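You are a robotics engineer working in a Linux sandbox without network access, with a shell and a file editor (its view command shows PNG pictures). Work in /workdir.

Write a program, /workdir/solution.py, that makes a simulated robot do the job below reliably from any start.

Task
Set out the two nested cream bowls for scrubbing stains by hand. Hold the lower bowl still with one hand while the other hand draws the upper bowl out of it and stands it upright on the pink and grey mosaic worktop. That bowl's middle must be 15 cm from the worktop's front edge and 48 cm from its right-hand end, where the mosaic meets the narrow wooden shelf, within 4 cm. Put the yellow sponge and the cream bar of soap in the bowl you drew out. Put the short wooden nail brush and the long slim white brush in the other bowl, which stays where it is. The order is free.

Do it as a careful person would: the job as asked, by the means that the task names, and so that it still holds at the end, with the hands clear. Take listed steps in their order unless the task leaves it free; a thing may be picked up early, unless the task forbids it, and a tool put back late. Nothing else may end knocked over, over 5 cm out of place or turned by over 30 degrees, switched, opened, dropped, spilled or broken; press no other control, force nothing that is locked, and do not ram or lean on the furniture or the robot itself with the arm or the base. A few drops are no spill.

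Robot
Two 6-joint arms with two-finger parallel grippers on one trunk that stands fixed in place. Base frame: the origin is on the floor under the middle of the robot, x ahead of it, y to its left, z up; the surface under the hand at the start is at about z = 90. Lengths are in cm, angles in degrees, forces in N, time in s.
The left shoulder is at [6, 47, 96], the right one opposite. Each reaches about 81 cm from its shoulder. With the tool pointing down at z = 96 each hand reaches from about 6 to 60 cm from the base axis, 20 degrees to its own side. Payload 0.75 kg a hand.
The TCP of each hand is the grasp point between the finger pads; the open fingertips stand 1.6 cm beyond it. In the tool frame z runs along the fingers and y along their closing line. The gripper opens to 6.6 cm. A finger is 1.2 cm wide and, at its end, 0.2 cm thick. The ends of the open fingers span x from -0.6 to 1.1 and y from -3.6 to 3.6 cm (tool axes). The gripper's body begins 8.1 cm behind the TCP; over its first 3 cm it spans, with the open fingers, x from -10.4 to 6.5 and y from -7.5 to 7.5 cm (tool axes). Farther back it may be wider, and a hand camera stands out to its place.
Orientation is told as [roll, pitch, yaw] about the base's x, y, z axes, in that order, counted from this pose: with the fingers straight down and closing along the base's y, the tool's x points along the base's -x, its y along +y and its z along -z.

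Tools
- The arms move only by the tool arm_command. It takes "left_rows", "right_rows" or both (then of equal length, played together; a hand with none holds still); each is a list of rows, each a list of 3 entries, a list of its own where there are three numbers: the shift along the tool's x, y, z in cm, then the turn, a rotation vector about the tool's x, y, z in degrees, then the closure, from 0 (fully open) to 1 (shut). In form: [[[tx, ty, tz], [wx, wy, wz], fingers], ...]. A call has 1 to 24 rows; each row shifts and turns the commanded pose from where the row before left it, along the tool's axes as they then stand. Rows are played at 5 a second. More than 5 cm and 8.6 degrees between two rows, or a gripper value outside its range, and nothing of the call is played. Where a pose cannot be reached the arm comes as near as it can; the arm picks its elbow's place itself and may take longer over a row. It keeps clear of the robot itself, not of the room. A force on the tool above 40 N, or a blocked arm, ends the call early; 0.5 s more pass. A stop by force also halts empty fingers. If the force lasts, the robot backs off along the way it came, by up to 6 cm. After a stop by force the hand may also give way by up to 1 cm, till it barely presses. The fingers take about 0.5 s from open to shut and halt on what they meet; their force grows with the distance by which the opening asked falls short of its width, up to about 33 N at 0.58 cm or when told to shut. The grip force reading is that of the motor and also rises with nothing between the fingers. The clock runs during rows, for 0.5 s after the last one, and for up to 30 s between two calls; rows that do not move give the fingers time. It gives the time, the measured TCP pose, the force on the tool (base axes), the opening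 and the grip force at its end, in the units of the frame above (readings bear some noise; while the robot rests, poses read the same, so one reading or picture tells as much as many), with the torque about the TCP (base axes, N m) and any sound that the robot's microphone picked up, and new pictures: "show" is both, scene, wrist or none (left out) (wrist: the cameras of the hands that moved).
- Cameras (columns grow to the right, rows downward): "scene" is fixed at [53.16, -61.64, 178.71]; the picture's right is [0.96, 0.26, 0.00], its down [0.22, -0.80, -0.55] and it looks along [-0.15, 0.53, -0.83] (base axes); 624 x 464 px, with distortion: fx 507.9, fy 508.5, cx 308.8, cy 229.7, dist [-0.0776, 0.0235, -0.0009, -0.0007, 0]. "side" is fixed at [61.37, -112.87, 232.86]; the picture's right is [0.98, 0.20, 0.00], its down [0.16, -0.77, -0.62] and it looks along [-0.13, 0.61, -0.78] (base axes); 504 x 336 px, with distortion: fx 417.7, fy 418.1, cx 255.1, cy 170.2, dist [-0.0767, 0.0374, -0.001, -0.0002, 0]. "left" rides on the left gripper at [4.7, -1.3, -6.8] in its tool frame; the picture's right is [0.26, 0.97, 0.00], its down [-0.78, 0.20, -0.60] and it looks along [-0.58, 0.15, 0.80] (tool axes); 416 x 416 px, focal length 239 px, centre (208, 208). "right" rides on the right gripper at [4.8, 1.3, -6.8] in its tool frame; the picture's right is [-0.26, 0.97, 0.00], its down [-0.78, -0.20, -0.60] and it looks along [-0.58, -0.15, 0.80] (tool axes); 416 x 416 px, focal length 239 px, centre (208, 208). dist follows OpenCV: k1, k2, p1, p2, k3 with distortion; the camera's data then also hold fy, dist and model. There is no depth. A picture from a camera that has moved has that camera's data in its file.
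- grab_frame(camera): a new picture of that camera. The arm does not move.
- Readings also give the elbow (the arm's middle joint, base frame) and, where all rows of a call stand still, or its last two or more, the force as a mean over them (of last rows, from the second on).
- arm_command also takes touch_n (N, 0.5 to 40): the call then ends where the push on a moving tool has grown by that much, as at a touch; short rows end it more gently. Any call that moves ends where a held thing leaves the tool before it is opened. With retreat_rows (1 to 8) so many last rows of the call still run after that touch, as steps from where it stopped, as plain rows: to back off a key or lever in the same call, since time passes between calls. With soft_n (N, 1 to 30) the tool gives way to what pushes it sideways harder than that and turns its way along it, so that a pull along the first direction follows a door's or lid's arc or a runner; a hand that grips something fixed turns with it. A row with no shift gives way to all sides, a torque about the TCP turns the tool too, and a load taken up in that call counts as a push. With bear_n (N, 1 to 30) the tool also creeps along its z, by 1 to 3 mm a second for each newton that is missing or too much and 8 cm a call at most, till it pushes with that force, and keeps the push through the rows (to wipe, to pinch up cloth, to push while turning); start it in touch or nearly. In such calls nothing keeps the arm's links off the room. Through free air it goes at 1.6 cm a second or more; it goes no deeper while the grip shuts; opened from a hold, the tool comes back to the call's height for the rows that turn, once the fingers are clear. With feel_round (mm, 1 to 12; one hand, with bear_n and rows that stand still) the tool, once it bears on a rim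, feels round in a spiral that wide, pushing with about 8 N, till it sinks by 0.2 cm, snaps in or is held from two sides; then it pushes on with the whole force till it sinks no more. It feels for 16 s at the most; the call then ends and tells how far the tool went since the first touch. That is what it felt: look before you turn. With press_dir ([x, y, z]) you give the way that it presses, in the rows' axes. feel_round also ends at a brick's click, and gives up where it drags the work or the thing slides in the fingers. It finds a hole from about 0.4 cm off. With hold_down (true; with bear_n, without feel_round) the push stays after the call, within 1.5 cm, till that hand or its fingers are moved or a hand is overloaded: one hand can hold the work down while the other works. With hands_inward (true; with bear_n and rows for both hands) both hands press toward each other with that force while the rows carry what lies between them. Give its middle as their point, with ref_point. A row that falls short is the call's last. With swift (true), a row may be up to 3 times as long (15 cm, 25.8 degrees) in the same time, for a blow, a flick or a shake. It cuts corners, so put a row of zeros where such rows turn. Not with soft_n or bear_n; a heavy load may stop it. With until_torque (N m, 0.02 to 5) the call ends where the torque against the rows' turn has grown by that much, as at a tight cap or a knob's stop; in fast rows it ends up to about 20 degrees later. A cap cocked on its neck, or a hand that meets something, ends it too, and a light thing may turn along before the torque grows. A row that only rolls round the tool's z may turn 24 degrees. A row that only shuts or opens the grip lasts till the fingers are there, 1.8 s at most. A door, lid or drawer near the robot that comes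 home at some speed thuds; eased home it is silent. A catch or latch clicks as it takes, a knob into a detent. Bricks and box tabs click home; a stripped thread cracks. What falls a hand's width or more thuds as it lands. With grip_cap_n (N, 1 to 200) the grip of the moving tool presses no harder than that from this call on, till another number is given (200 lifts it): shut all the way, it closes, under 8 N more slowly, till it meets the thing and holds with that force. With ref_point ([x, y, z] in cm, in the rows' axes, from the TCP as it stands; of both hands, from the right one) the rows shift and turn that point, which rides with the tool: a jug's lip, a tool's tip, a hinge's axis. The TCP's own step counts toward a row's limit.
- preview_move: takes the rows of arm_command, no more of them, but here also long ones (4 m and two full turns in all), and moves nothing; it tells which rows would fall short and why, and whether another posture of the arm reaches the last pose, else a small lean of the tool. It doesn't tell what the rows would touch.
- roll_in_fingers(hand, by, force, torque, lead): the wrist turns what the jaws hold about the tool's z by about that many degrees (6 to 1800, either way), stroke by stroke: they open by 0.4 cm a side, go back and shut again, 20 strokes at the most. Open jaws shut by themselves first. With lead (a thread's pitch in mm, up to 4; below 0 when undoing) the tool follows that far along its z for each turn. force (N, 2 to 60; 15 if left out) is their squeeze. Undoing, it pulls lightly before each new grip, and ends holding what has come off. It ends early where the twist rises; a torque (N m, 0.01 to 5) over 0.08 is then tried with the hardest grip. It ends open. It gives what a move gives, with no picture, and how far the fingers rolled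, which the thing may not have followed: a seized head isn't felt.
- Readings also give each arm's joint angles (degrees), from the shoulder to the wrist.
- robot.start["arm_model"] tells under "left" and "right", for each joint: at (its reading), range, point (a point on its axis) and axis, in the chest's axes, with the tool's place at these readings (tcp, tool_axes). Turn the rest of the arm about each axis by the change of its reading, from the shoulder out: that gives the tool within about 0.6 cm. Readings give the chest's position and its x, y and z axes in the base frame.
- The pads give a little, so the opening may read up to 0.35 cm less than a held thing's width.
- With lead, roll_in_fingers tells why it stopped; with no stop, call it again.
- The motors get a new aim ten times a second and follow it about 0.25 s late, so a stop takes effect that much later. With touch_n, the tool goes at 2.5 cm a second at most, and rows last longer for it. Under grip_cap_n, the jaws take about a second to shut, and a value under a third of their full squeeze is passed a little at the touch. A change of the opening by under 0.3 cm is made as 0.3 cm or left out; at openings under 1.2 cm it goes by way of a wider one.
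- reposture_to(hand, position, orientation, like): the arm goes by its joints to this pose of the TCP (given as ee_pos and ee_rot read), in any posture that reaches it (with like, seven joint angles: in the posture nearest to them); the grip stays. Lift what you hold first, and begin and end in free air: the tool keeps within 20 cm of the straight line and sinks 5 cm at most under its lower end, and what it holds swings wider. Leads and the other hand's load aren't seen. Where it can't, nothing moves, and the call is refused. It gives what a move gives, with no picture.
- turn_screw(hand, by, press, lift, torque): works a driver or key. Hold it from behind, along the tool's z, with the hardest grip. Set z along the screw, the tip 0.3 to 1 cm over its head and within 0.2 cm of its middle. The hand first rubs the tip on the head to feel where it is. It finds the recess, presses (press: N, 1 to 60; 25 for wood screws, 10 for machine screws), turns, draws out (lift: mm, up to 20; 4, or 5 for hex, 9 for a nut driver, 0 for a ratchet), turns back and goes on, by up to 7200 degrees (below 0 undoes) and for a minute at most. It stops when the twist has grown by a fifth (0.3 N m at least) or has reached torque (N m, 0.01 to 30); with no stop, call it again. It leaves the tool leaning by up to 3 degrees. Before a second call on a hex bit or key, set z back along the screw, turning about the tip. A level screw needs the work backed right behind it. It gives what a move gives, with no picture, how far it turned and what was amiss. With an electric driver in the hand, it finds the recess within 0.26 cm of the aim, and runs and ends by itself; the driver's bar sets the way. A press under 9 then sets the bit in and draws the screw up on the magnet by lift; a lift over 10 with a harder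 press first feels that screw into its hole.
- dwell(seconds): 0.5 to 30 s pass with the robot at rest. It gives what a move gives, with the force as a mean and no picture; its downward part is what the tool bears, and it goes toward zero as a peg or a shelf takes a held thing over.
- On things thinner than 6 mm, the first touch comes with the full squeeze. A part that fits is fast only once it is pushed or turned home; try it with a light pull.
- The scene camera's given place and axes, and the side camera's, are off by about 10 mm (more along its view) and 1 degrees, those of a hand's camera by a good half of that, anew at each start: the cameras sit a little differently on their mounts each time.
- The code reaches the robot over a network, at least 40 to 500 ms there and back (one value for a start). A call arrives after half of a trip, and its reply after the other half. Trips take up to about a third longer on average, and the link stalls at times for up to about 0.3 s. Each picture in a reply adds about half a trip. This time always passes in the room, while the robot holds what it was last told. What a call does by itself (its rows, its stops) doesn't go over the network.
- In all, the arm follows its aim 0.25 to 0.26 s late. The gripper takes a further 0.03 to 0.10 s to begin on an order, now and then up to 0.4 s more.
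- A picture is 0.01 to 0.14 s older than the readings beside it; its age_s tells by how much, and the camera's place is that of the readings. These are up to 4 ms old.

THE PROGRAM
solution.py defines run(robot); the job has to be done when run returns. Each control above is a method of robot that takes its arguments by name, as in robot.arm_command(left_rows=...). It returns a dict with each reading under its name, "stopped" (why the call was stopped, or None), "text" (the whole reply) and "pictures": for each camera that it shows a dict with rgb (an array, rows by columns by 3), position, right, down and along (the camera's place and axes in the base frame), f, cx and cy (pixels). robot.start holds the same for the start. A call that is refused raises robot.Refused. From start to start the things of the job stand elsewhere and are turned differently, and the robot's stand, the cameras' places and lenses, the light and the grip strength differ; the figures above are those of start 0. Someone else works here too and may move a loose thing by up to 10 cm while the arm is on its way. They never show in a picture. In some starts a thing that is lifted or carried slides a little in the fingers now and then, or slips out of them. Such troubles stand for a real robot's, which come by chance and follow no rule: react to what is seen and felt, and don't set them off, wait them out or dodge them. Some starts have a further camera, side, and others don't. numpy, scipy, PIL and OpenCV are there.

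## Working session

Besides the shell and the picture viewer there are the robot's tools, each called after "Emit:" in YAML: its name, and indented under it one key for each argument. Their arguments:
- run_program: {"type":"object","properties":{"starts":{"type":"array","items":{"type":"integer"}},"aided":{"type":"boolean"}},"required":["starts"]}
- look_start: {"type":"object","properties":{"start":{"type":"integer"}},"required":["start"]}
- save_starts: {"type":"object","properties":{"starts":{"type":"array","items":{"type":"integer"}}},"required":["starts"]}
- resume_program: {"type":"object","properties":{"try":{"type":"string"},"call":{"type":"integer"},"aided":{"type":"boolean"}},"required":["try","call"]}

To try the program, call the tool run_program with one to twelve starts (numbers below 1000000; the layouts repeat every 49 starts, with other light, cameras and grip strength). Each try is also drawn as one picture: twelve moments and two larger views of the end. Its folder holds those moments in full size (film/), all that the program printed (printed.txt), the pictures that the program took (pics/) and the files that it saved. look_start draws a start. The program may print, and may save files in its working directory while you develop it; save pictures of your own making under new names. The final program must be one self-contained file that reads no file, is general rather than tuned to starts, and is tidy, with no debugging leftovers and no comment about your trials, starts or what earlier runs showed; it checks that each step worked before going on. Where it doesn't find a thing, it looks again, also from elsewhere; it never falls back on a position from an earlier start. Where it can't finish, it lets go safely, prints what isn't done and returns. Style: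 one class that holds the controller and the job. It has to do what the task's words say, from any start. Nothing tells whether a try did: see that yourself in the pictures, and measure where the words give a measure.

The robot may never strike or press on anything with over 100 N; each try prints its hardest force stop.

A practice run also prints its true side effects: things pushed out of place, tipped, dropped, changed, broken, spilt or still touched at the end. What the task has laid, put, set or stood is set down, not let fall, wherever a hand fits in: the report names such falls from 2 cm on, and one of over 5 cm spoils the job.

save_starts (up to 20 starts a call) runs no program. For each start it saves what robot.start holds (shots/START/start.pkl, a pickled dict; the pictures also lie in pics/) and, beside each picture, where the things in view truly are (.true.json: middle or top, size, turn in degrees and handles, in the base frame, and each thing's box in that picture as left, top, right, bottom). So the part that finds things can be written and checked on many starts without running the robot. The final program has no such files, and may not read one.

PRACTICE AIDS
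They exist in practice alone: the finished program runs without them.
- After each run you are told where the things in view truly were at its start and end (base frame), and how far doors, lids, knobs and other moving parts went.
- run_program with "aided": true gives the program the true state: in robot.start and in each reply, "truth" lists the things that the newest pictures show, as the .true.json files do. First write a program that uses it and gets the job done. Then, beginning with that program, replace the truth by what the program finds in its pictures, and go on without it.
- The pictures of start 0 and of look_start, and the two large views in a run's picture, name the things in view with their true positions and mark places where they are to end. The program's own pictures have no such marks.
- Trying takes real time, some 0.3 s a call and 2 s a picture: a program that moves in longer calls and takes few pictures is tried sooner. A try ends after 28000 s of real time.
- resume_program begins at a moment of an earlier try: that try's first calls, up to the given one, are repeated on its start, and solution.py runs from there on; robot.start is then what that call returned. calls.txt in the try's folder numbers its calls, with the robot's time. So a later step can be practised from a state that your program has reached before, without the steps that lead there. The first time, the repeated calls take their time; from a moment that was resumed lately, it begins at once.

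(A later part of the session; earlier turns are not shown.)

View /workdir/v/c.png

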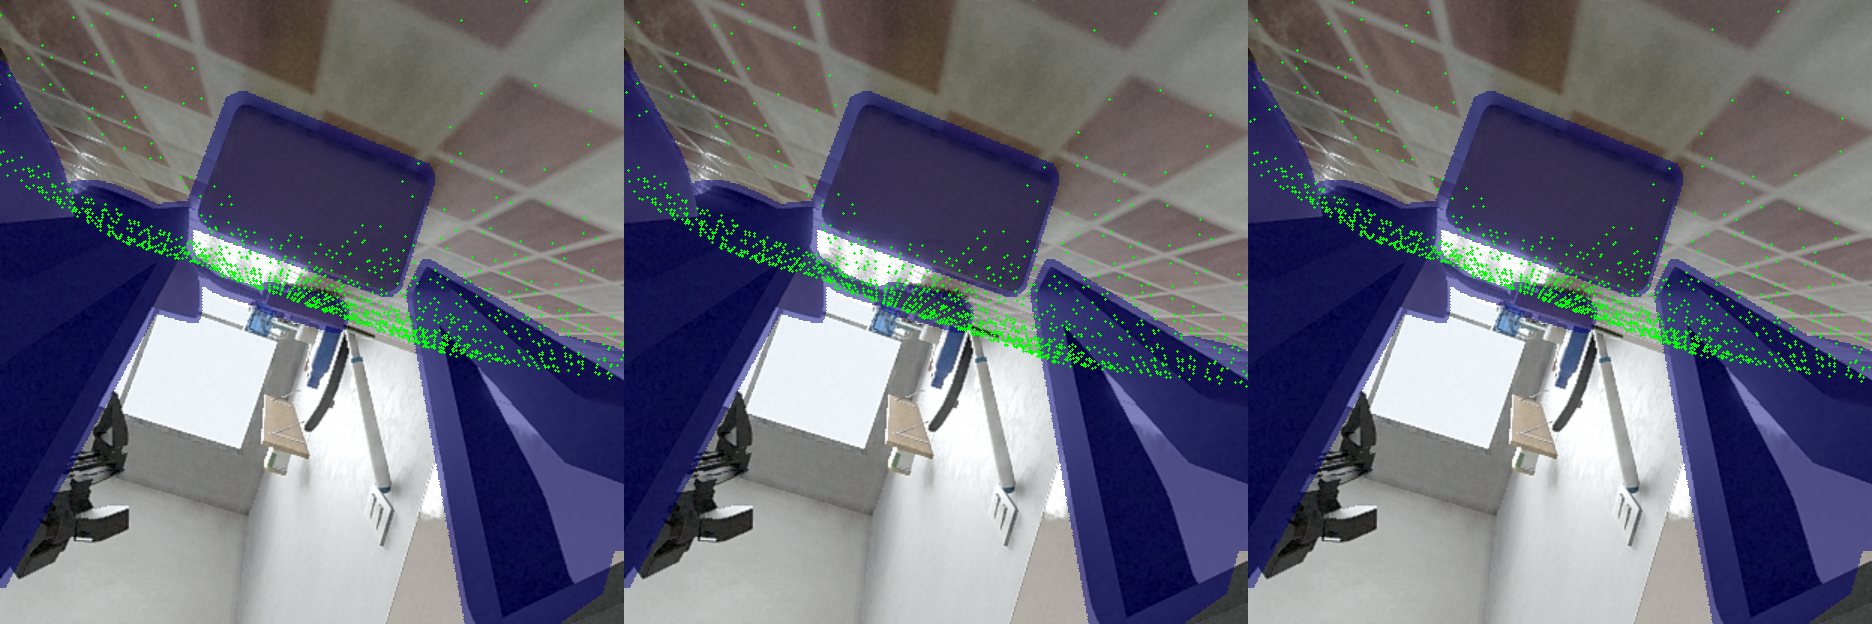

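```bash
cd /workdir && ls && cat mk.sh && wc -l src/* && cat src/a_mosaic.py
```

```text
base_exp.py
bundle.py
crops.py
data
det1.py
dl.py
dv.sh
ed.py
edge1.py
edge2.py
ev1.py
feat1.py
fing.pkl
fing.py
fing2.py
fing3.py
fing4.py
fing5.py
fing6.py
fr4.py
fr5.py
fric.py
fric2.py
fric3.py
geo.py
grid.py
kin.pkl
kin1.py
kin2.py
lattice.py
lp.py
map.pkl
mk.sh
mkmap.py
mkshots.py
mont.py
offl.py
pics
plan1.py
plan2.py
prof.py
reg1.py
replay.py
runs
shape1.py
shots
show1.py
solution.py
sp1.py
sp2.py
src
start0
stat1.py
summ.py
summ2.py
t1.py
t2.py
v
cd /workdir/src; cat a_mosaic.py b_fingers.py c1_colour.py c2_room.py d_control.py d2_see.py e_plan.py f_draw.py $(ls g_job.py 2>/dev/null) "$@" > ../solution.py
  290 src/a_mosaic.py
   67 src/b_fingers.py
  270 src/c1_colour.py
   91 src/c2_room.py
  100 src/d2_see.py
  289 src/d_control.py
  127 src/e_plan.py
  209 src/f_draw.py
  104 src/g_job.py
   57 src/x_dev.py
   29 src/x_exp1.py
   42 src/x_exp2.py
   52 src/x_exp3.py
   26 src/x_exp4.py
   53 src/x_exp5.py
   34 src/x_exp6.py
   22 src/x_exp7.py
   15 src/x_exp8.py
 1877 total
from collections import namedtuple
from functools import lru_cache
from itertools import product

import cv2
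import numpy as np
from scipy.ndimage import distance_transform_edt, map_coordinates
from scipy.optimize import least_squares
from scipy.spatial import cKDTree
from scipy.spatial.transform import Rotation

# The mosaic as seen from the robot: '#' is a pink tile, '.' a grey one.
TILES = """
.##..#.###.##.##.#.#..#
.##.#.#..##.#.#.##.#..#
.##.#.#.######...##.###
..#.#.#.##.#..#.#.#.##.
.###.#####.#...######.#
###..##.###.##..#.##.#.
#.#..##.#.#.#.###.#.###
###.#.####.#..#.##.#.#.
.##.#.##.##.#.#.##.####
#.##.##.###.###.#.##.##
#..##?????#.#.##.#.#.#.
##.#.?????.#.#..##.#.##
.#.#.##..#.##.#..#.#.#.
.#..#####.????.###.##.#
##.##..#...???.#.##.#..
#####.#.#.????.##.#.#..
#.####.#.#.??.##.#.#.#.
#.##.###..#.###.#...##.
.#.###.##.##.#.####.#.#
###.#.##...#...###.#.##
"""
PINK = np.array([[c == '#' for c in row[::-1]] for row in TILES.split()[::-1]])
DEPTH, FRONT_WIDTH, BACK_WIDTH = 60.35, 70.6, 68.37
GROUT = 0.45
MAP_SCALE, MAP_MARGIN = 4, 12
UP = np.array([0.0, 0.0, 1.0])


# ---------------------------------------------------------------- geometry

def turn(vector):
    """The rotation matrix of a rotation vector in degrees."""
    return Rotation.from_rotvec(vector, degrees=True).as_matrix()


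def turn_vector(matrix):
    return Rotation.from_matrix(matrix).as_rotvec(degrees=True)


def unit(v):
    return np.asarray(v, float) / np.linalg.norm(v)


def heading(degrees):
    return np.array([np.cos(np.radians(degrees)), np.sin(np.radians(degrees)), 0.0])


def make_view(picture, place, axes):
    """A picture with its camera's place and axes (columns: right, down, along)."""
    rgb = np.asarray(picture['rgb'], np.float32)
    return {'rgb': rgb, 'log': np.log(rgb + 6), 'p': place, 'R': axes,
            'f': np.array([picture['f'], picture.get('fy', picture['f'])]),
            'c': np.array([picture['cx'], picture['cy']]),
            'dist': np.array(picture.get('dist', np.zeros(5)), float)}


def project(view, points):
    d = (np.asarray(points, float) - view['p']) @ view['R']
    xy = np.clip(d[..., :2] / np.maximum(d[..., 2:], 1e-3), -1.5, 1.5)
    if view['dist'].any():
        k1, k2, p1, p2, k3 = view['dist']
        x, y = xy[..., 0], xy[..., 1]
        r = x * x + y * y
        g = 1 + r * (k1 + r * (k2 + r * k3))
        xy = np.stack([x * g + 2 * p1 * x * y + p2 * (r + 2 * x * x),
                       y * g + p1 * (r + 2 * y * y) + 2 * p2 * x * y], -1)
    return xy * view['f'] + view['c']


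def rays(view, pixels):
    """Directions through the pixels, in the camera's axes."""
    xy = (np.asarray(pixels, float).reshape(-1, 2) - view['c']) / view['f']
    if view['dist'].any():
        xy = cv2.undistortPoints(xy[:, None], np.eye(3), view['dist'])[:, 0]
    return np.column_stack([xy, np.ones(len(xy))])


def on_plane(view, directions, z=0.0):
    d = directions @ view['R'].T
    return view['p'] + d * ((z - view['p'][2]) / np.minimum(d[..., 2], -1e-3))[..., None]


def nudged(view, change):
    """The view turned by change[:3] and shifted by change[3:]."""
    return {**view, 'R': turn(change[:3]) @ view['R'], 'p': view['p'] + change[3:]}


def sample(image, pixels):
    return map_coordinates(image, [pixels[..., 1], pixels[..., 0]], order=1, mode='nearest')


def in_picture(view, pixels, margin=2):
    size = np.array(view['rgb'].shape[1::-1])
    return np.all((pixels > margin) & (pixels < size - 1 - margin), -1)


def blur(image, sigma):
    return cv2.GaussianBlur(image, (0, 0), sigma)


# ---------------------------------------------------------------- the mosaic

def tile_point(row, column):
    """The worktop point at these tile counts from the front edge and the right-hand end."""
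    u, v = np.broadcast_arrays(row / PINK.shape[0], column / PINK.shape[1])
    return np.stack([u * DEPTH, v * (FRONT_WIDTH + u * (BACK_WIDTH - FRONT_WIDTH)), 0 * u], -1)


def tile_counts(points):
    u = points[..., 0] / DEPTH
    v = points[..., 1] / (FRONT_WIDTH + np.clip(u, 0, 1) * (BACK_WIDTH - FRONT_WIDTH))
    return u * PINK.shape[0], v * PINK.shape[1]


def on_mosaic(points, margin=0.0):
    x, y = points[..., 0], points[..., 1]
    width = FRONT_WIDTH + x / DEPTH * (BACK_WIDTH - FRONT_WIDTH)
    return (x > -margin) & (x < DEPTH + margin) & (y > -margin) & (y < width + margin)


def on_pink(points, inset=0.0):
    """Whether the points lie on a pink tile, at least inset (in tiles) from its grout line."""
    row, column = tile_counts(points)
    pink = PINK[np.clip(row, 0, PINK.shape[0] - 1).astype(int),
                np.clip(column, 0, PINK.shape[1] - 1).astype(int)]
    inner = np.maximum(abs(row % 1 - 0.5), abs(column % 1 - 0.5)) < 0.5 - inset
    return pink & inner & on_mosaic(points)


def ground_grid(x_range, y_range, scale):
    x, y = np.meshgrid(np.arange(*x_range, 1 / scale), np.arange(*y_range, 1 / scale), indexing='ij')
    return np.stack([x, y, 0 * x], -1)


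def pink_map(sigma):
    grid = ground_grid((-MAP_MARGIN, DEPTH + MAP_MARGIN), (-MAP_MARGIN, FRONT_WIDTH + MAP_MARGIN), MAP_SCALE)
    return blur(on_pink(grid, 0.05).astype(np.float32), sigma * MAP_SCALE)


def pink_borders():
    """Points on the sides of the pink tiles, with the direction into the tile."""
    row, column = np.nonzero(PINK)
    points, inward = [], []
    for dr, dc in ((-1, 0), (1, 0), (0, -1), (0, 1)):
        for along in (-0.2, 0.2):
            r, c = row + 0.5 + dr / 2 + along * dc, column + 0.5 + dc / 2 + along * dr
            keep = (r > 0) & (r < PINK.shape[0]) & (c > 0) & (c < PINK.shape[1])
            direction = np.tile([-dr, -dc, 0.0], (keep.sum(), 1))
            points.append(tile_point(r[keep], c[keep]) + direction * GROUT / 2)
            inward.append(direction)
    return np.vstack(points), np.vstack(inward)


PINK_MAPS = {sigma: pink_map(sigma) for sigma in (1.0, 0.5)}
BORDERS, INWARD = pink_borders()


def redness(view):
    return view['log'][..., 0] - view['log'][..., 1]


def find_worktop(view, height):
    """Where the mosaic's front right corner lies in a base-frame view: (place, axes, match)."""
    pattern = PINK_MAPS[0.5][::2, ::2]
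    pattern = (pattern - blur(pattern, 6))[2 * MAP_MARGIN:-2 * MAP_MARGIN, 2 * MAP_MARGIN:-2 * MAP_MARGIN]
    grid = ground_grid((-10, 130), (-85, 85), MAP_SCALE / 2)
    red, best = blur(redness(view), 1), None
    for yaw in np.arange(-15, 15.1, 1.5):
        axes = turn(UP * yaw)
        pixels = project(view, grid @ axes.T + UP * height)
        top = sample(red, pixels)
        top = np.clip(top - blur(top, 6), -0.15, 0.15) * in_picture(view, pixels)
        match = cv2.matchTemplate(top.astype(np.float32), pattern, cv2.TM_CCORR)
        at = np.unravel_index(match.argmax(), match.shape)
        if best is None or match[at] > best[2]:
            best = axes @ grid[at] + UP * height, axes, match[at]
    return best[:2]


def match_pattern(view, hidden, spread):
    """Turn and shift a view, by about spread degrees at most, till the tile pattern fits."""
    height, width = hidden.shape
    pixels = np.mgrid[3:width - 3:5, 3:height - 3:5].reshape(2, -1).T
    directions = rays(view, pixels)
    ground = on_plane(view, directions)
    colour = blur(view['log'], 1.2)[pixels[:, 1], pixels[:, 0]]
    steep = view['p'][2] / np.linalg.norm(ground - view['p'], axis=1)
    keep = on_mosaic(ground, -0.5) & (steep > 0.35) & ~hidden[pixels[:, 1], pixels[:, 0]]
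    if keep.sum() < 150:
        return view, 0.0
    yellow = colour[:, 1] - colour[:, 2]
    keep &= (yellow < np.percentile(yellow[keep], 30) + 0.12)
    keep &= colour[:, 0] > np.percentile(colour[keep, 0], 80) - 1.1
    chosen = np.flatnonzero(keep)
    chosen = chosen[np.linspace(0, len(chosen) - 1, min(len(chosen), 1500)).astype(int)]
    directions, red = directions[chosen], (colour[:, 0] - colour[:, 1])[chosen]
    red = np.clip(red, *np.percentile(red, [15, 85]))
    red = (red - red.mean()) / (red.std() + 1e-6)

    def expected(change, sigma):
        at = (on_plane(nudged(view, change), directions)[:, :2] + MAP_MARGIN) * MAP_SCALE
        value = sample(PINK_MAPS[sigma], at[:, ::-1])
        return (value - value.mean()) / (value.std() + 1e-6)

    def settle(change, sigma):
        weight = np.repeat([2 / spread, 1.0], 3)
        return least_squares(lambda c: np.r_[expected(c + change, sigma) - red, (c + change) * weight],
                             np.zeros(6), jac=lambda c: numeric_jacobian(
                                 lambda k: np.r_[expected(k + change, sigma) - red, (k + change) * weight], c, 0.05),
                             max_nfev=12).x + change

    tilts = np.arange(-spread, spread + 0.1, 1.5)
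    guesses = [np.array([a, b, c, 0, 0, 0]) for a in tilts for b in tilts for c in tilts[1::2]]
    guesses.sort(key=lambda g: -expected(g, 1.0) @ red)
    seeds = [np.zeros(6)]
    for guess in guesses:
        if len(seeds) < 4 and all(abs(guess - s)[:2].max() > 2 for s in seeds[1:]):
            seeds.append(guess)
    fits = [settle(settle(seed, 1.0), 0.5) for seed in seeds]
    scores = [expected(fit, 0.5) @ red / len(red) for fit in fits]
    return nudged(view, fits[int(np.argmax(scores))]), max(scores)


def numeric_jacobian(function, x, step):
    middle = function(x)
    return np.column_stack([(function(x + step * e) - middle) / step for e in np.eye(len(x))])


def peak_offset(profiles):
    """For each row: the place of its maximum, between samples and counted from the middle, and its value."""
    n = profiles.shape[1]
    k = np.clip(profiles.argmax(1), 1, n - 2)
    left, middle, right = (profiles[np.arange(len(k)), k + i] for i in (-1, 0, 1))
    fine = 0.5 * (left - right) / np.minimum(left - 2 * middle + right, -1e-9)
    return k + np.clip(fine, -1, 1) - (n - 1) / 2, middle


def match_borders(view, hidden, reach):
    """Refine a view on the sides of the pink tiles. Returns it and the number of sides that agree."""
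    pixels = project(view, BORDERS)
    along = np.cross(INWARD, UP)
    tangent = project(view, BORDERS + 0.1 * along) - pixels
    normal = tangent[:, ::-1] * [1, -1] / (np.linalg.norm(tangent, axis=1, keepdims=True) + 1e-9)
    gain = np.sum((project(view, BORDERS + 0.1 * INWARD) - pixels) * normal, 1) / 0.1
    keep = in_picture(view, pixels, 6) & (abs(gain) > 1.6) & (sample(hidden.astype(np.float32), pixels) == 0)
    if keep.sum() < 20:
        return view, 0
    points, inward, along, normal, gain = (a[keep] for a in (BORDERS, INWARD, along, normal, gain))
    steps = np.linspace(-reach - 0.2, reach + 0.2, int(2 * reach / 0.05) + 9)
    strip = (points[:, None, None] + steps[None, :, None, None] * inward[:, None, None]
             + np.linspace(-0.4, 0.4, 5)[None, None, :, None] * along[:, None, None])
    profile = sample(blur(view['log'][..., 1], 0.6), project(view, strip)).mean(2)
    offset, drop = peak_offset(profile[:, :-6] - profile[:, 6:])
    good = (drop > 0.06) & (drop < 1.1) & (abs(offset) * 0.05 < reach)
    if good.sum() < 20:
        return view, 0
    seen = project(view, points + inward * offset[:, None] * (steps[1] - steps[0]))
    points, normal, gain, seen = points[good], normal[good], gain[good], seen[good]
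    scale = np.sign(gain) / np.hypot(0.25, 0.03 * gain)

    def misfit(x):
        gap = np.sum((project(nudged(view, x[:6]), points) - seen) * normal, 1)
        return (gap + x[6] * gain) * scale + x[7]

    fit = least_squares(misfit, np.zeros(8), loss='cauchy', f_scale=reach * 3)
    return nudged(view, fit.x[:6]), int(np.sum(abs(fit.fun) < 1.5))


def register(view, hidden, spread):
    """The view with its camera's true pose over the worktop, or None if the mosaic isn't recognised."""
    view, score = match_pattern(view, hidden, spread)
    if score < 0.5:
        return None
    for reach in (0.6, 0.3):
        view, agreeing = match_borders(view, hidden, reach)
    view['quality'] = (round(float(score), 2), agreeing)
    return view if agreeing >= 50 else None
```

```bash
cd /workdir && cat src/b_fingers.py src/c1_colour.py
```

```text
# ---------------------------------------------------------------- the fingers

# Poses of a hand are those of the point between its fingertips, which lies here in the tool frame.
TIP = np.array([0.37, 0.0, 1.55])
# A finger's outline from that point (y from its pad): the corners of its end, then one on each long side.
FINGER = np.array([[0.5, 0.02, 0.045], [-0.5, -0.015, -0.045], [1.0, 1.24, -2.6], [-1.44, 0.25, -2.6]])


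def finger_outline(width):
    """Points along the outline of both fingers, each with a second point farther along the same edge."""
    points, ahead = [], []
    for side in (-1, 1):
        near, far, back, inner = (FINGER + [0, width / 2, 0]) * [1, side, 1]
        for a, b, shares in ((back, near, np.linspace(0, 0.75, 12)), (near, far, np.linspace(0.15, 0.85, 6)),
                             (far, inner, np.linspace(0.08, 1, 14))):
            points.append(a + shares[:, None] * (b - a))
            ahead.append(points[-1] + side * 0.01 * (b - a))
    return np.vstack(points), np.vstack(ahead)


def fit_mount(views, width):
    """A hand camera's true place on its gripper, from views in the hand's frame, and the share of the
    fingers' outline that agrees."""
    given = views[0]
    image = np.mean([v['log'][..., 0] for v in views], 0)
    points, ahead = finger_outline(width)

    def outline(view, shift=0.0):
        pixels = project(view, points - shift)
        tangent = project(view, ahead - shift) - pixels
        return pixels, tangent[..., ::-1] * [-1, 1] / np.linalg.norm(tangent, axis=-1, keepdims=True)

    def refine(change):
        for reach in (5, 3, 2, 2):
            pixels, outward = outline(nudged(given, change))
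            steps = np.arange(-reach - 1, reach + 1.1, 0.5)
            profile = sample(sharp, pixels[:, None] + steps[:, None] * outward[:, None])
            offset, rise = peak_offset(profile[:, 4:] - profile[:, :-4])
            good = (rise > 0.08) & in_picture(given, pixels, 5)
            seen = pixels + outward * offset[:, None] * 0.5
            fit = least_squares(lambda x: np.r_[np.sum((project(nudged(given, x), points) - seen) * outward, 1)[good],
                                                x[:3] * reach / 2], change, loss='soft_l1', f_scale=0.5)
            change = fit.x
        return nudged(given, change), np.sum(abs(fit.fun[:-3]) < 0.8) / len(points)

    span = np.arange(-2.1, 2.11, 0.15)
    shifts = np.stack(np.meshgrid(span, span[2:-2], span), -1).reshape(-1, 1, 3)
    pixels, outward = outline(given, shifts)
    sharp, soft = blur(image, 0.8), blur(image, 1.5)
    rise = sample(soft, pixels + 3 * outward) - sample(soft, pixels - 3 * outward)
    score = np.mean(np.clip(rise, -0.3, 0.3) * in_picture(given, pixels), 1)
    return max((refine(np.r_[0, 0, 0, shifts[k, 0]]) for k in np.argsort(-score)[:6]), key=lambda fit: fit[1])


def finger_mask(mount, width):
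    """Where the fingers and their holders stand in a hand camera's picture."""
    mask = np.zeros(mount['rgb'].shape[:2], np.uint8)
    near, far, back, inner = FINGER
    finger = [near, far, near + 1.9 * (back - near), far + 3.0 * (inner - far), (1.5, 0.5, -5.0), (-2.5, 3.5, -6.5)]
    holder = [(1.4, 1.4, -3.8), (1.4, 2.4, -3.8), (2.0, 0.5, -5.2), (2.0, 3.5, -5.2), (0.5, 0.5, -7), (0.5, 4.0, -7)]
    for side in (-1, 1):
        for corners in (finger, holder):
            pixels = project(mount, (np.array(corners) + [0, width / 2, 0]) * [1, side, 1])
            cv2.fillConvexPoly(mask, cv2.convexHull(pixels.round().astype(np.int32)), 1)
    return cv2.dilate(mask, np.ones((7, 7), np.uint8)) > 0


# ---------------------------------------------------------------- the things' shapes

def rounded_block(length, width, low, high, corner, chamfer):
    """The corner points of a block along x."""
    angles = np.radians((np.arange(4)[:, None] * 90 + [0, 30, 60, 90]).ravel())
    middles = np.repeat([[1, 1], [-1, 1], [-1, -1], [1, -1]], 4, 0) * [length / 2 - corner, width / 2 - corner]
    ring = np.column_stack([np.cos(angles), np.sin(angles)])
    return np.vstack([np.column_stack([middles + ring * (corner - inset), np.full(16, z)]) for z, inset in
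                      ((low, chamfer), (low + chamfer, 0), (high - chamfer, 0), (high, chamfer))])


def circle(radius, z, count=48):
    angles = np.linspace(0, 2 * np.pi, count, endpoint=False)
    return np.column_stack([radius * np.cos(angles), radius * np.sin(angles), np.full(count, z)])


RIM_RADIUS, RIM_HEIGHT, WALL, NEST = 7.45, 6.8, 0.35, 2.5
# A bowl's outside as radius and height.
PROFILE = np.array([[3.3, 0], [3.66, 0.5], [4.16, 1], [4.84, 1.5], [5.37, 2], [5.87, 2.5], [6.24, 3], [6.54, 3.5],
                    [6.79, 4], [6.98, 4.5], [7.16, 5], [7.3, 5.5], [7.4, 6.1], [RIM_RADIUS, RIM_HEIGHT - 0.05]])
BOWL = np.vstack([circle(*ring) for ring in PROFILE])
# The middle line of the white brush's handle; its head lies toward x.
HANDLE = np.array([[-7.8, -0.1, 0.6], [-5.3, -0.2, 1.0], [-3, -0.33, 1.65], [-1, -0.36, 1.76], [1, -0.29, 1.65], [4, -0.05, 1.4]])
HANDLE_RINGS = HANDLE[:, None] + circle(1, 0, 12)[:, [2, 0, 1]] * [0, 0.62, 0.52]
# The sponge is thicker toward x.
WEDGE = rounded_block(9.2, 5.95, 0, 2.8, 0.3, 0.2)
WEDGE[:, 2] *= 1 + 0.074 * WEDGE[:, 0]

BOWLS = ('lower bowl', 'upper bowl')
ROUND = (*BOWLS, 'stack')
LOPSIDED = ('sponge', 'white brush')
# Each thing as it lies on the worktop: the convex parts that show its colour.
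SHAPES = {
    'lower bowl': [BOWL],
    'upper bowl': [BOWL],
    'stack': [BOWL, BOWL + UP * NEST],
    'sponge': [WEDGE],
    'soap': [rounded_block(7.4, 4.6, 0, 2.0, 0.9, 0.45)],
    'nail brush': [rounded_block(9.5, 3.6, 1.4, 3.4, 1.0, 0.35)],
    'white brush': [rounded_block(3.8, 1.3, 0.1, 2.0, 0.1, 0.05) + [5.9, 0, 0]]
                   + [HANDLE_RINGS[k:k + 2].reshape(-1, 3) for k in range(len(HANDLE) - 1)],
}


def parts_at(kind, place, axes):
    return [part @ axes.T + place for part in SHAPES[kind]]


def silhouette(view, parts, grow=0):
    mask = np.zeros(view['rgb'].shape[:2], np.uint8)
    for part in parts:
        part = part[(part - view['p']) @ view['R'][:, 2] > 0.5]
        if len(part) > 2:
            cv2.fillConvexPoly(mask, cv2.convexHull((8 * project(view, part)).astype(np.int32)), 1, shift=3)
    return cv2.dilate(mask, np.ones((2 * grow + 1, 2 * grow + 1), np.uint8)) > 0


def outline(view, parts):
    """Points on the silhouette of convex parts: their places, their outward directions in the picture, their parts."""
    hulls, points, normals, owners = [], [], [], []
    for owner, part in enumerate(parts):
        part = part[(part - view['p']) @ view['R'][:, 2] > 0.5]
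        pixels = project(view, part).astype(np.float32)
        order = cv2.convexHull(pixels, returnPoints=False)[:, 0] if len(part) > 2 else []
        hulls.append(pixels[order])
        for a, b in zip(order, np.roll(order, -1)):
            length = min(np.linalg.norm(pixels[b] - pixels[a]) / 3, np.linalg.norm(part[b] - part[a]) / 0.25)
            count = int(length + 0.7)
            for share in (np.arange(count) + 0.5) / max(count, 1):
                points.append(part[a] + share * (part[b] - part[a]))
                normals.append(unit((pixels[b] - pixels[a])[::-1] * [1, -1]))
                owners.append(owner)
    points, normals, owners = np.reshape(points, (-1, 3)), np.reshape(normals, (-1, 2)), np.array(owners, int)
    pixels = project(view, points)
    keep = in_picture(view, pixels, 4)
    for other, hull in enumerate(hulls):
        for k in np.flatnonzero(keep & (owners != other) & (len(hull) > 2)):
            keep[k] = cv2.pointPolygonTest(hull, (pixels[k] + normals[k]).tolist(), False) < 0
    return points[keep], normals[keep], owners[keep]


# ---------------------------------------------------------------- finding the things

def chroma(log):
    """Yellowness, redness and brightness of logarithmic colours."""
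    red, green, blue = np.moveaxis(log, -1, 0)
    return np.stack([(red + green) / 2 - blue, red - green, green], -1)


def add_colours(view):
    """Give a registered view its colours relative to the grey tiles nearby, and what lies under each pixel."""
    height, width = view['hidden'].shape
    ground = on_plane(view, rays(view, np.mgrid[:height, :width].reshape(2, -1).T[:, ::-1])).reshape(height, width, 3)
    colour = chroma(blur(view['log'], 0.7))
    row, column = tile_counts(ground)
    inset = 0.5 - np.maximum(abs(row % 1 - 0.5), abs(column % 1 - 0.5))
    mosaic = on_mosaic(ground, -0.2) & (np.linalg.norm(ground - view['p'], axis=-1) < 4.5 * view['p'][2])
    chosen = np.flatnonzero(mosaic & ~view['hidden'] & (inset > 0.22))
    chosen = chosen[np.linspace(0, len(chosen) - 1, 900).astype(int)]
    points, tiles = ground.reshape(-1, 3)[chosen], colour.reshape(-1, 3)[chosen]
    pink = on_pink(points)
    plain = tiles[:, 2] > np.percentile(tiles[:, 2], 85) - 1.3
    plain &= tiles[:, 0] < np.percentile(tiles[plain, 0], 15) + 0.13
    to_pink = np.array([0.04, 0.19, -0.45])
    if min((plain & pink).sum(), (plain & ~pink).sum()) > 30:
        to_pink = np.median(tiles[plain & pink], 0) - np.median(tiles[plain & ~pink], 0)
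    grey = tiles - pink[:, None] * to_pink
    usual = np.median(grey[plain], 0)
    trust = plain / (1 + np.sum(((grey - usual) / [0.07, 0.07, 0.5]) ** 2, 1)) ** 2
    coarse = np.clip(ground[6::12, 6::12, None, :2], 0, [DEPTH, FRONT_WIDTH])
    weight = trust * np.exp(-np.sum((coarse - points[:, :2]) ** 2, -1) / 80)
    field = (weight @ grey + usual) / (weight.sum(-1, keepdims=True) + 1)
    colour = colour - cv2.resize(field.astype(np.float32), (width, height))
    view.update(colour=colour, mosaic=mosaic, grout=inset < 0.13, pink=on_pink(ground, 0.13), to_pink=to_pink,
                hidden=view['hidden'] | (cv2.dilate((colour[..., 2] < -1.05).astype(np.uint8), np.ones((3, 3))) > 0))
    return view


def ramp(value, low, high):
    return np.clip((value - low) / (high - low), 0, 1)


def creaminess(view, kind):
    """How yellowish each pixel is. Cream things turn white where they are overexposed."""
    cream = view['colour'] @ [1, -0.3, 0]
    if kind in ROUND or kind == 'soap':
        cream += 0.3 * ramp(blur(view['rgb'][..., 1], 0.7), 140, 250) * ramp(view['colour'][..., 2], 0, 0.45)
    return cream


def likeness(view, kind):
    """How much each pixel has the thing's colour, from 0 to 1."""
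    _, red, bright = np.moveaxis(view['colour'], -1, 0)
    cream = creaminess(view, kind)
    if kind == 'sponge':
        return ramp(cream, 0.45, 0.75)
    if kind == 'nail brush':
        return ramp(cream, 0.1, 0.36) * ramp(red, 0.09, 0.15) * ramp(cream, 0.75, 0.6)
    if kind == 'white brush':
        pale = bright - 1.5 * red + 2 * np.clip(cream, -0.05, 0.05)
        over_pink = ramp(pale / (1.5 * view['to_pink'][1] - view['to_pink'][2]), -0.65, -0.25)
        return np.where(view['pink'], over_pink, 0.15 + 0.85 * ramp(pale, -0.05, 0.45)) * ramp(cream, 0.2, 0.13)
    return ramp(cream, 0.03, 0.17) * ramp(cream, 0.45, 0.35) * ramp(red, 0.19, 0.13)


def evidence(view, kind, covered):
    """For each pixel: 1 speaks for the thing, -1 against it."""
    votes = 2 * likeness(view, kind) - 1
    votes = np.where(view['mosaic'], votes, np.minimum(votes, 0) * (kind != 'white brush'))
    if kind == 'white brush':
        votes = np.where(view['grout'], 0.5 * votes, votes)
    return np.where(view['hidden'] | covered, 0, votes).astype(np.float32)


def probes(kind):
    """Points inside a thing, and points around it."""
    if kind == 'white brush':
        x = np.linspace(-7.3, 7.3, 19)
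        line = np.column_stack([x, np.interp(x, *HANDLE.T[:2]), np.interp(x, *HANDLE.T[::2]).round(0).clip(0.8, 1.6)])
        return line, np.vstack([line[::2] + [0, 1.7, 0], line[::2] - [0, 1.7, 0], line[[0, -1]] * [1.25, 1, 1]])
    if kind in ROUND:
        top = RIM_HEIGHT + NEST * (kind == 'stack')
        inside = np.vstack([circle(6.8, top - 0.3, 16), circle(3.5, top - 0.3, 8), circle(5.8, 3, 8), circle(3.2, 0.8, 6)])
        return inside, circle(9.2, top - 0.3, 16)
    low, high = SHAPES[kind][0].min(0), SHAPES[kind][0].max(0)
    box = np.stack(np.meshgrid(np.linspace(-1, 1, 5), [-1, 0, 1], [0]), -1).reshape(-1, 3)
    rim = box[abs(box).max(1) == 1]
    return box * (high - 0.6) + UP * (low + high) / 2, rim * (high + 1.5) + UP * (low + high) / 2


def search(views, kind, covers, near=None, reach=0.0, height=0.0):
    """The best place and yaw for a thing that stands at this height, with a score of 1 for a clear view of it.
    covers holds the parts of other things; near and reach limit the search."""
    scale, pad = 2.5, 25
    low, high = np.array([0.0, 0.0]), np.array([DEPTH - 8, FRONT_WIDTH + 1])
    if near is not None:
        low, high = near[:2] - reach, near[:2] + reach
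    grid = ground_grid(*np.transpose([low - pad / scale, high + pad / scale]), scale)
    inside, around = probes(kind)
    layers = {z: np.zeros(grid.shape[:2], np.float32) for z in inside[:, 2]}
    seen = np.zeros(grid.shape[:2], np.float32)
    for view in views:
        votes = evidence(view, kind, silhouette(view, covers, 2))
        for z in layers:
            points = grid + UP * (z + height)
            pixels = project(view, points)
            visible = in_picture(view, pixels) & ((points - view['p']) @ view['R'][:, 2] > 1)
            layers[z] += blur(sample(votes, pixels) * visible, 0.5)
            seen += blur(1.0 * (sample(abs(votes), pixels) * visible > 0), 3) / len(layers)
    rows, columns = np.array(grid.shape[:2]) - 2 * pad

    def mean_at(points, axes):
        shifts = (points @ axes.T * scale).round().astype(int) + pad
        return sum(layers[z][i:i + rows, j:j + columns] for (i, j, _), z in zip(shifts, points[:, 2])) / len(points)

    best = (-1.0, None, 0.0)
    for yaw in [0] if kind in ROUND else range(0, 360, 4) if kind == 'white brush' else range(0, 180, 6):
        axes = turn(UP * yaw)
        within, without = mean_at(inside, axes), mean_at(around, axes)
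        score = (within + np.minimum(within, -without)) / 2
        score = score / np.sqrt(np.maximum(seen[pad:pad + rows, pad:pad + columns], 1))
        i, j = np.unravel_index(score.argmax(), score.shape)
        if score[i, j] > best[0]:
            best = float(score[i, j]), grid[i + pad, j + pad] + UP * height, yaw
    return best


def edges(view, kind, parts, covered, reach):
    """Where the picture shows the parts' outline, at most reach cm from where it is expected.
    Returns the outline's points, directions and parts, the pixels seen, and how many points were in view."""
    points, normals, owners = outline(view, parts)
    pixels = project(view, points)
    gain = view['f'][0] / np.median((np.vstack(parts) - view['p']) @ view['R'][:, 2]).clip(5)
    half = int(2 * max(reach * gain, 1.5)) + 3
    strip = pixels[:, None] + np.arange(-half, half + 1)[:, None] * 0.5 * normals[:, None]
    blocked = view['hidden'] | covered
    if kind == 'white brush':
        profile = np.stack([sample(view['colour'][..., k], strip) for k in range(3)], -1) @ [2, -1.5, 1]
        step, least = abs(profile[:, :-6] - profile[:, 6:]), 0.07
        grout = sample((view['grout'] & view['mosaic']).astype(np.float32), strip) > 0.5
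        step *= np.where(grout[:, 6:] | grout[:, 3:-3], 0.25, 1)
    else:
        profile = sample(creaminess(view, kind), strip)
        step, least = profile[:, :-6] - profile[:, 6:], {'sponge': 0.25, 'nail brush': 0.12}.get(kind, 0.05)
    clear = sample(blocked.astype(np.float32), strip).max(1, initial=0) == 0
    offset, strength = peak_offset(step)
    good = clear & (strength > least) & (abs(offset) < half - 3.5)
    return points[good], normals[good], owners[good], (pixels + normals * offset[:, None] * 0.5)[good], clear.sum()


def fit_outline(views, kind, pose_of, start, leeway, covers=(), reaches=(0.9, 0.5, 0.25)):
    """Refine the numbers from which pose_of makes the (place, axes) of each part. leeway tells how far each may be
    off. Returns them and the share of the outline in view that agrees."""
    numbers, leeway = np.array(start, float), np.array(leeway, float)
    covered = [silhouette(view, covers, 2) for view in views]
    for reach in reaches:
        poses = pose_of(numbers)
        parts = [part @ axes.T + place for part, (place, axes) in zip(SHAPES[kind], poses)]
        found = [edges(view, kind, parts, mask, reach) for view, mask in zip(views, covered)]
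        own = []
        for points, _, owners, _, _ in found:
            places, axes = (np.array(column)[owners] for column in zip(*poses))
            own.append(np.einsum('nij,ni->nj', axes, points - places))

        def misfit(trial):
            places, axes = (np.array(column) for column in zip(*pose_of(trial)))
            gaps = []
            for view, local, (_, normals, owners, seen, _) in zip(views, own, found):
                points = np.einsum('nij,nj->ni', axes[owners], local) + places[owners]
                gain = view['f'][0] / np.linalg.norm(points - view['p'], axis=1)
                gaps.append(np.sum((project(view, points) - seen) * normals, 1) / np.hypot(0.6, 0.07 * gain))
            gaps, scale = np.concatenate(gaps), max(1, 3 * reach)
            return np.r_[np.sign(gaps) * scale * np.sqrt(np.log1p((gaps / scale) ** 2)), (trial - start) / leeway]

        fit = least_squares(misfit, numbers, x_scale=leeway, max_nfev=15)
        numbers = fit.x
    return numbers, np.sum(abs(fit.fun[:-len(numbers)]) < 1.1) / max(sum(f[-1] for f in found), 12)


def fit_lying(views, kind, place, yaw, covers=()):
    """Refine the place and yaw of a thing that lies flat. Returns them and the outline's agreement."""
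    def pose_of(numbers):
        return [(np.r_[numbers[:2], place[2]], turn(UP * numbers[2]))] * len(SHAPES[kind])

    turns = (0, 180) if kind in LOPSIDED else (0,)
    fits = [fit_outline(views, kind, pose_of, [*place[:2], yaw + flip], [1, 1, 10], covers) for flip in turns]
    numbers, share = max(fits, key=lambda fit: fit[1])
    return np.r_[numbers[:2], place[2]], numbers[2], share
```

```bash
cd /workdir && cat src/c2_room.py
```

```text
# ---------------------------------------------------------------- room to move

SIZES = {'sponge': np.array([9.2, 5.95, 3.5]), 'soap': np.array([7.4, 4.6, 2.0]),
         'nail brush': np.array([9.5, 3.6, 3.4]), 'white brush': np.array([15.6, 1.9, 2.6])}
# A bowl's inside as radius and height.
HOLLOW = np.array([[0, 0.95], [3.3, 1.05], [4.25, 1.5], [4.86, 2], [5.38, 2.5], [5.8, 3], [6.13, 3.5], [6.4, 4],
                   [6.8, 5], [7.05, 6.1], [RIM_RADIUS - WALL, RIM_HEIGHT], [RIM_RADIUS, RIM_HEIGHT]])
# Cuts through a finger: how far behind its tip, from and to which x, and how thick.
FINGER_CUTS = np.array([[0, -0.5, 0.5, 0.2], [2.6, -1.44, 1.0, 1.24], [5, -2.3, 1.5, 2.3], [7, -2.8, 2.0, 4.0],
                        [9.7, -2.8, 2.0, 4.2]])


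def box_points(*spans):
    return np.stack(np.meshgrid(*spans), -1).reshape(-1, 3)


def bowl_distances():
    """The distance from a bowl's wall, in steps of 0.05 over the radius and the height (from -8)."""
    wall = np.zeros((320, 480), np.uint8)
    cv2.fillPoly(wall, [((np.vstack([[0, 0], PROFILE, HOLLOW[::-1]]) + [0, 8]) * 20).round().astype(np.int32)[:, ::-1]], 1)
    return (distance_transform_edt(1 - wall) - distance_transform_edt(wall)) / 20


def skin(kind):
    """Points spread over a thing's surface."""
    if kind in BOWLS:
        return BOWL[::3]
    if kind == 'white brush':
        x = np.arange(-7.8, 4, 0.3)
        line = np.column_stack([x, np.interp(x, *HANDLE.T[:2]), np.interp(x, *HANDLE.T[::2])])
        handle = line[:, None] + [[0, -0.6, 0], [0, 0, -0.55], [0, 0.6, 0]]
        return np.vstack([handle.reshape(-1, 3), box_points(np.linspace(4, 7.8, 8), [-0.65, 0.65], [0.1, 2.0])])
    length, width, height = SIZES[kind]
    underside = box_points(np.linspace(-1, 1, 7) * (length / 2 - 1), np.linspace(-1, 1, 5) * (width / 2 - 0.3), [0])
    return np.vstack([rounded_block(length, width, 0, height, 0.7, 0.25), underside])


BOWL_DISTANCES = bowl_distances()
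SKINS = {name: skin(name) for name in (*BOWLS, *SIZES)}


@lru_cache
def gripper_points(width):
    """Points on a gripper that is this far open, in the frame of its fingertips."""
    behind = np.arange(0, 9.6, 0.5)
    low, high, thick = (np.interp(behind, FINGER_CUTS[:, 0], column)[:, None] for column in FINGER_CUTS.T[1:])
    across, outward = np.array([[0, 0.5, 1, 0, 1, 0, 0.25, 0.5, 0.75, 1], [0, 0, 0, 0.5, 0.5, 1, 1, 1, 1, 1]])
    x, y = low + across * (high - low), width / 2 + outward * thick
    finger = np.stack([x, y, 0 * x - behind[:, None]], -1).reshape(-1, 3)
    body = box_points(np.linspace(-10.8, 6.1, 10), np.linspace(-7.5, 7.5, 8), [-9.7, -12.7])
    camera = box_points([2.4, 4.4, 6.4], [-3, -1, 1, 3], [-7.0])
    return np.vstack([finger, finger * [1, -1, 1], body, camera])


def placed(points, pose):
    return points @ pose[1].T + pose[0]


def composed(pose, local):
    """A pose that is given in the frame of another one."""
    return placed(local[0], pose), pose[1] @ local[1]


def inverse(pose):
    return -pose[0] @ pose[1], pose[1].T


def between(start, end, length):
    """The pose that lies this far from start on the straight way to end."""
    return start[0] + length * unit(end[0] - start[0]), start[1]


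def distance(name, pose, points):
    """How far the points are from a thing; less than 0 inside it."""
    local = (points - pose[0]) @ pose[1]
    if name in BOWLS:
        radius, height = np.hypot(local[..., 0], local[..., 1]), local[..., 2] + 8
        return BOWL_DISTANCES[np.minimum(radius * 20, 319).astype(int), np.clip(height * 20, 0, 479).astype(int)]
    excess = abs(local - UP * SIZES[name][2] / 2) - SIZES[name] / 2
    return np.linalg.norm(np.maximum(excess, 0), axis=-1) + np.minimum(excess.max(-1), 0)


def top(name, pose, points):
    """The height of a level thing's upper surface at these points, or 0 beside it."""
    local = (points - pose[0]) @ pose[1]
    if name in BOWLS:
        radius = np.hypot(local[..., 0], local[..., 1])
        return (np.interp(radius, *HOLLOW.T) + pose[0][2]) * (radius < RIM_RADIUS + 0.1)
    return (SIZES[name][2] + pose[0][2]) * np.all(abs(local[..., :2]) < SIZES[name][:2] / 2 + 0.2, -1)
```

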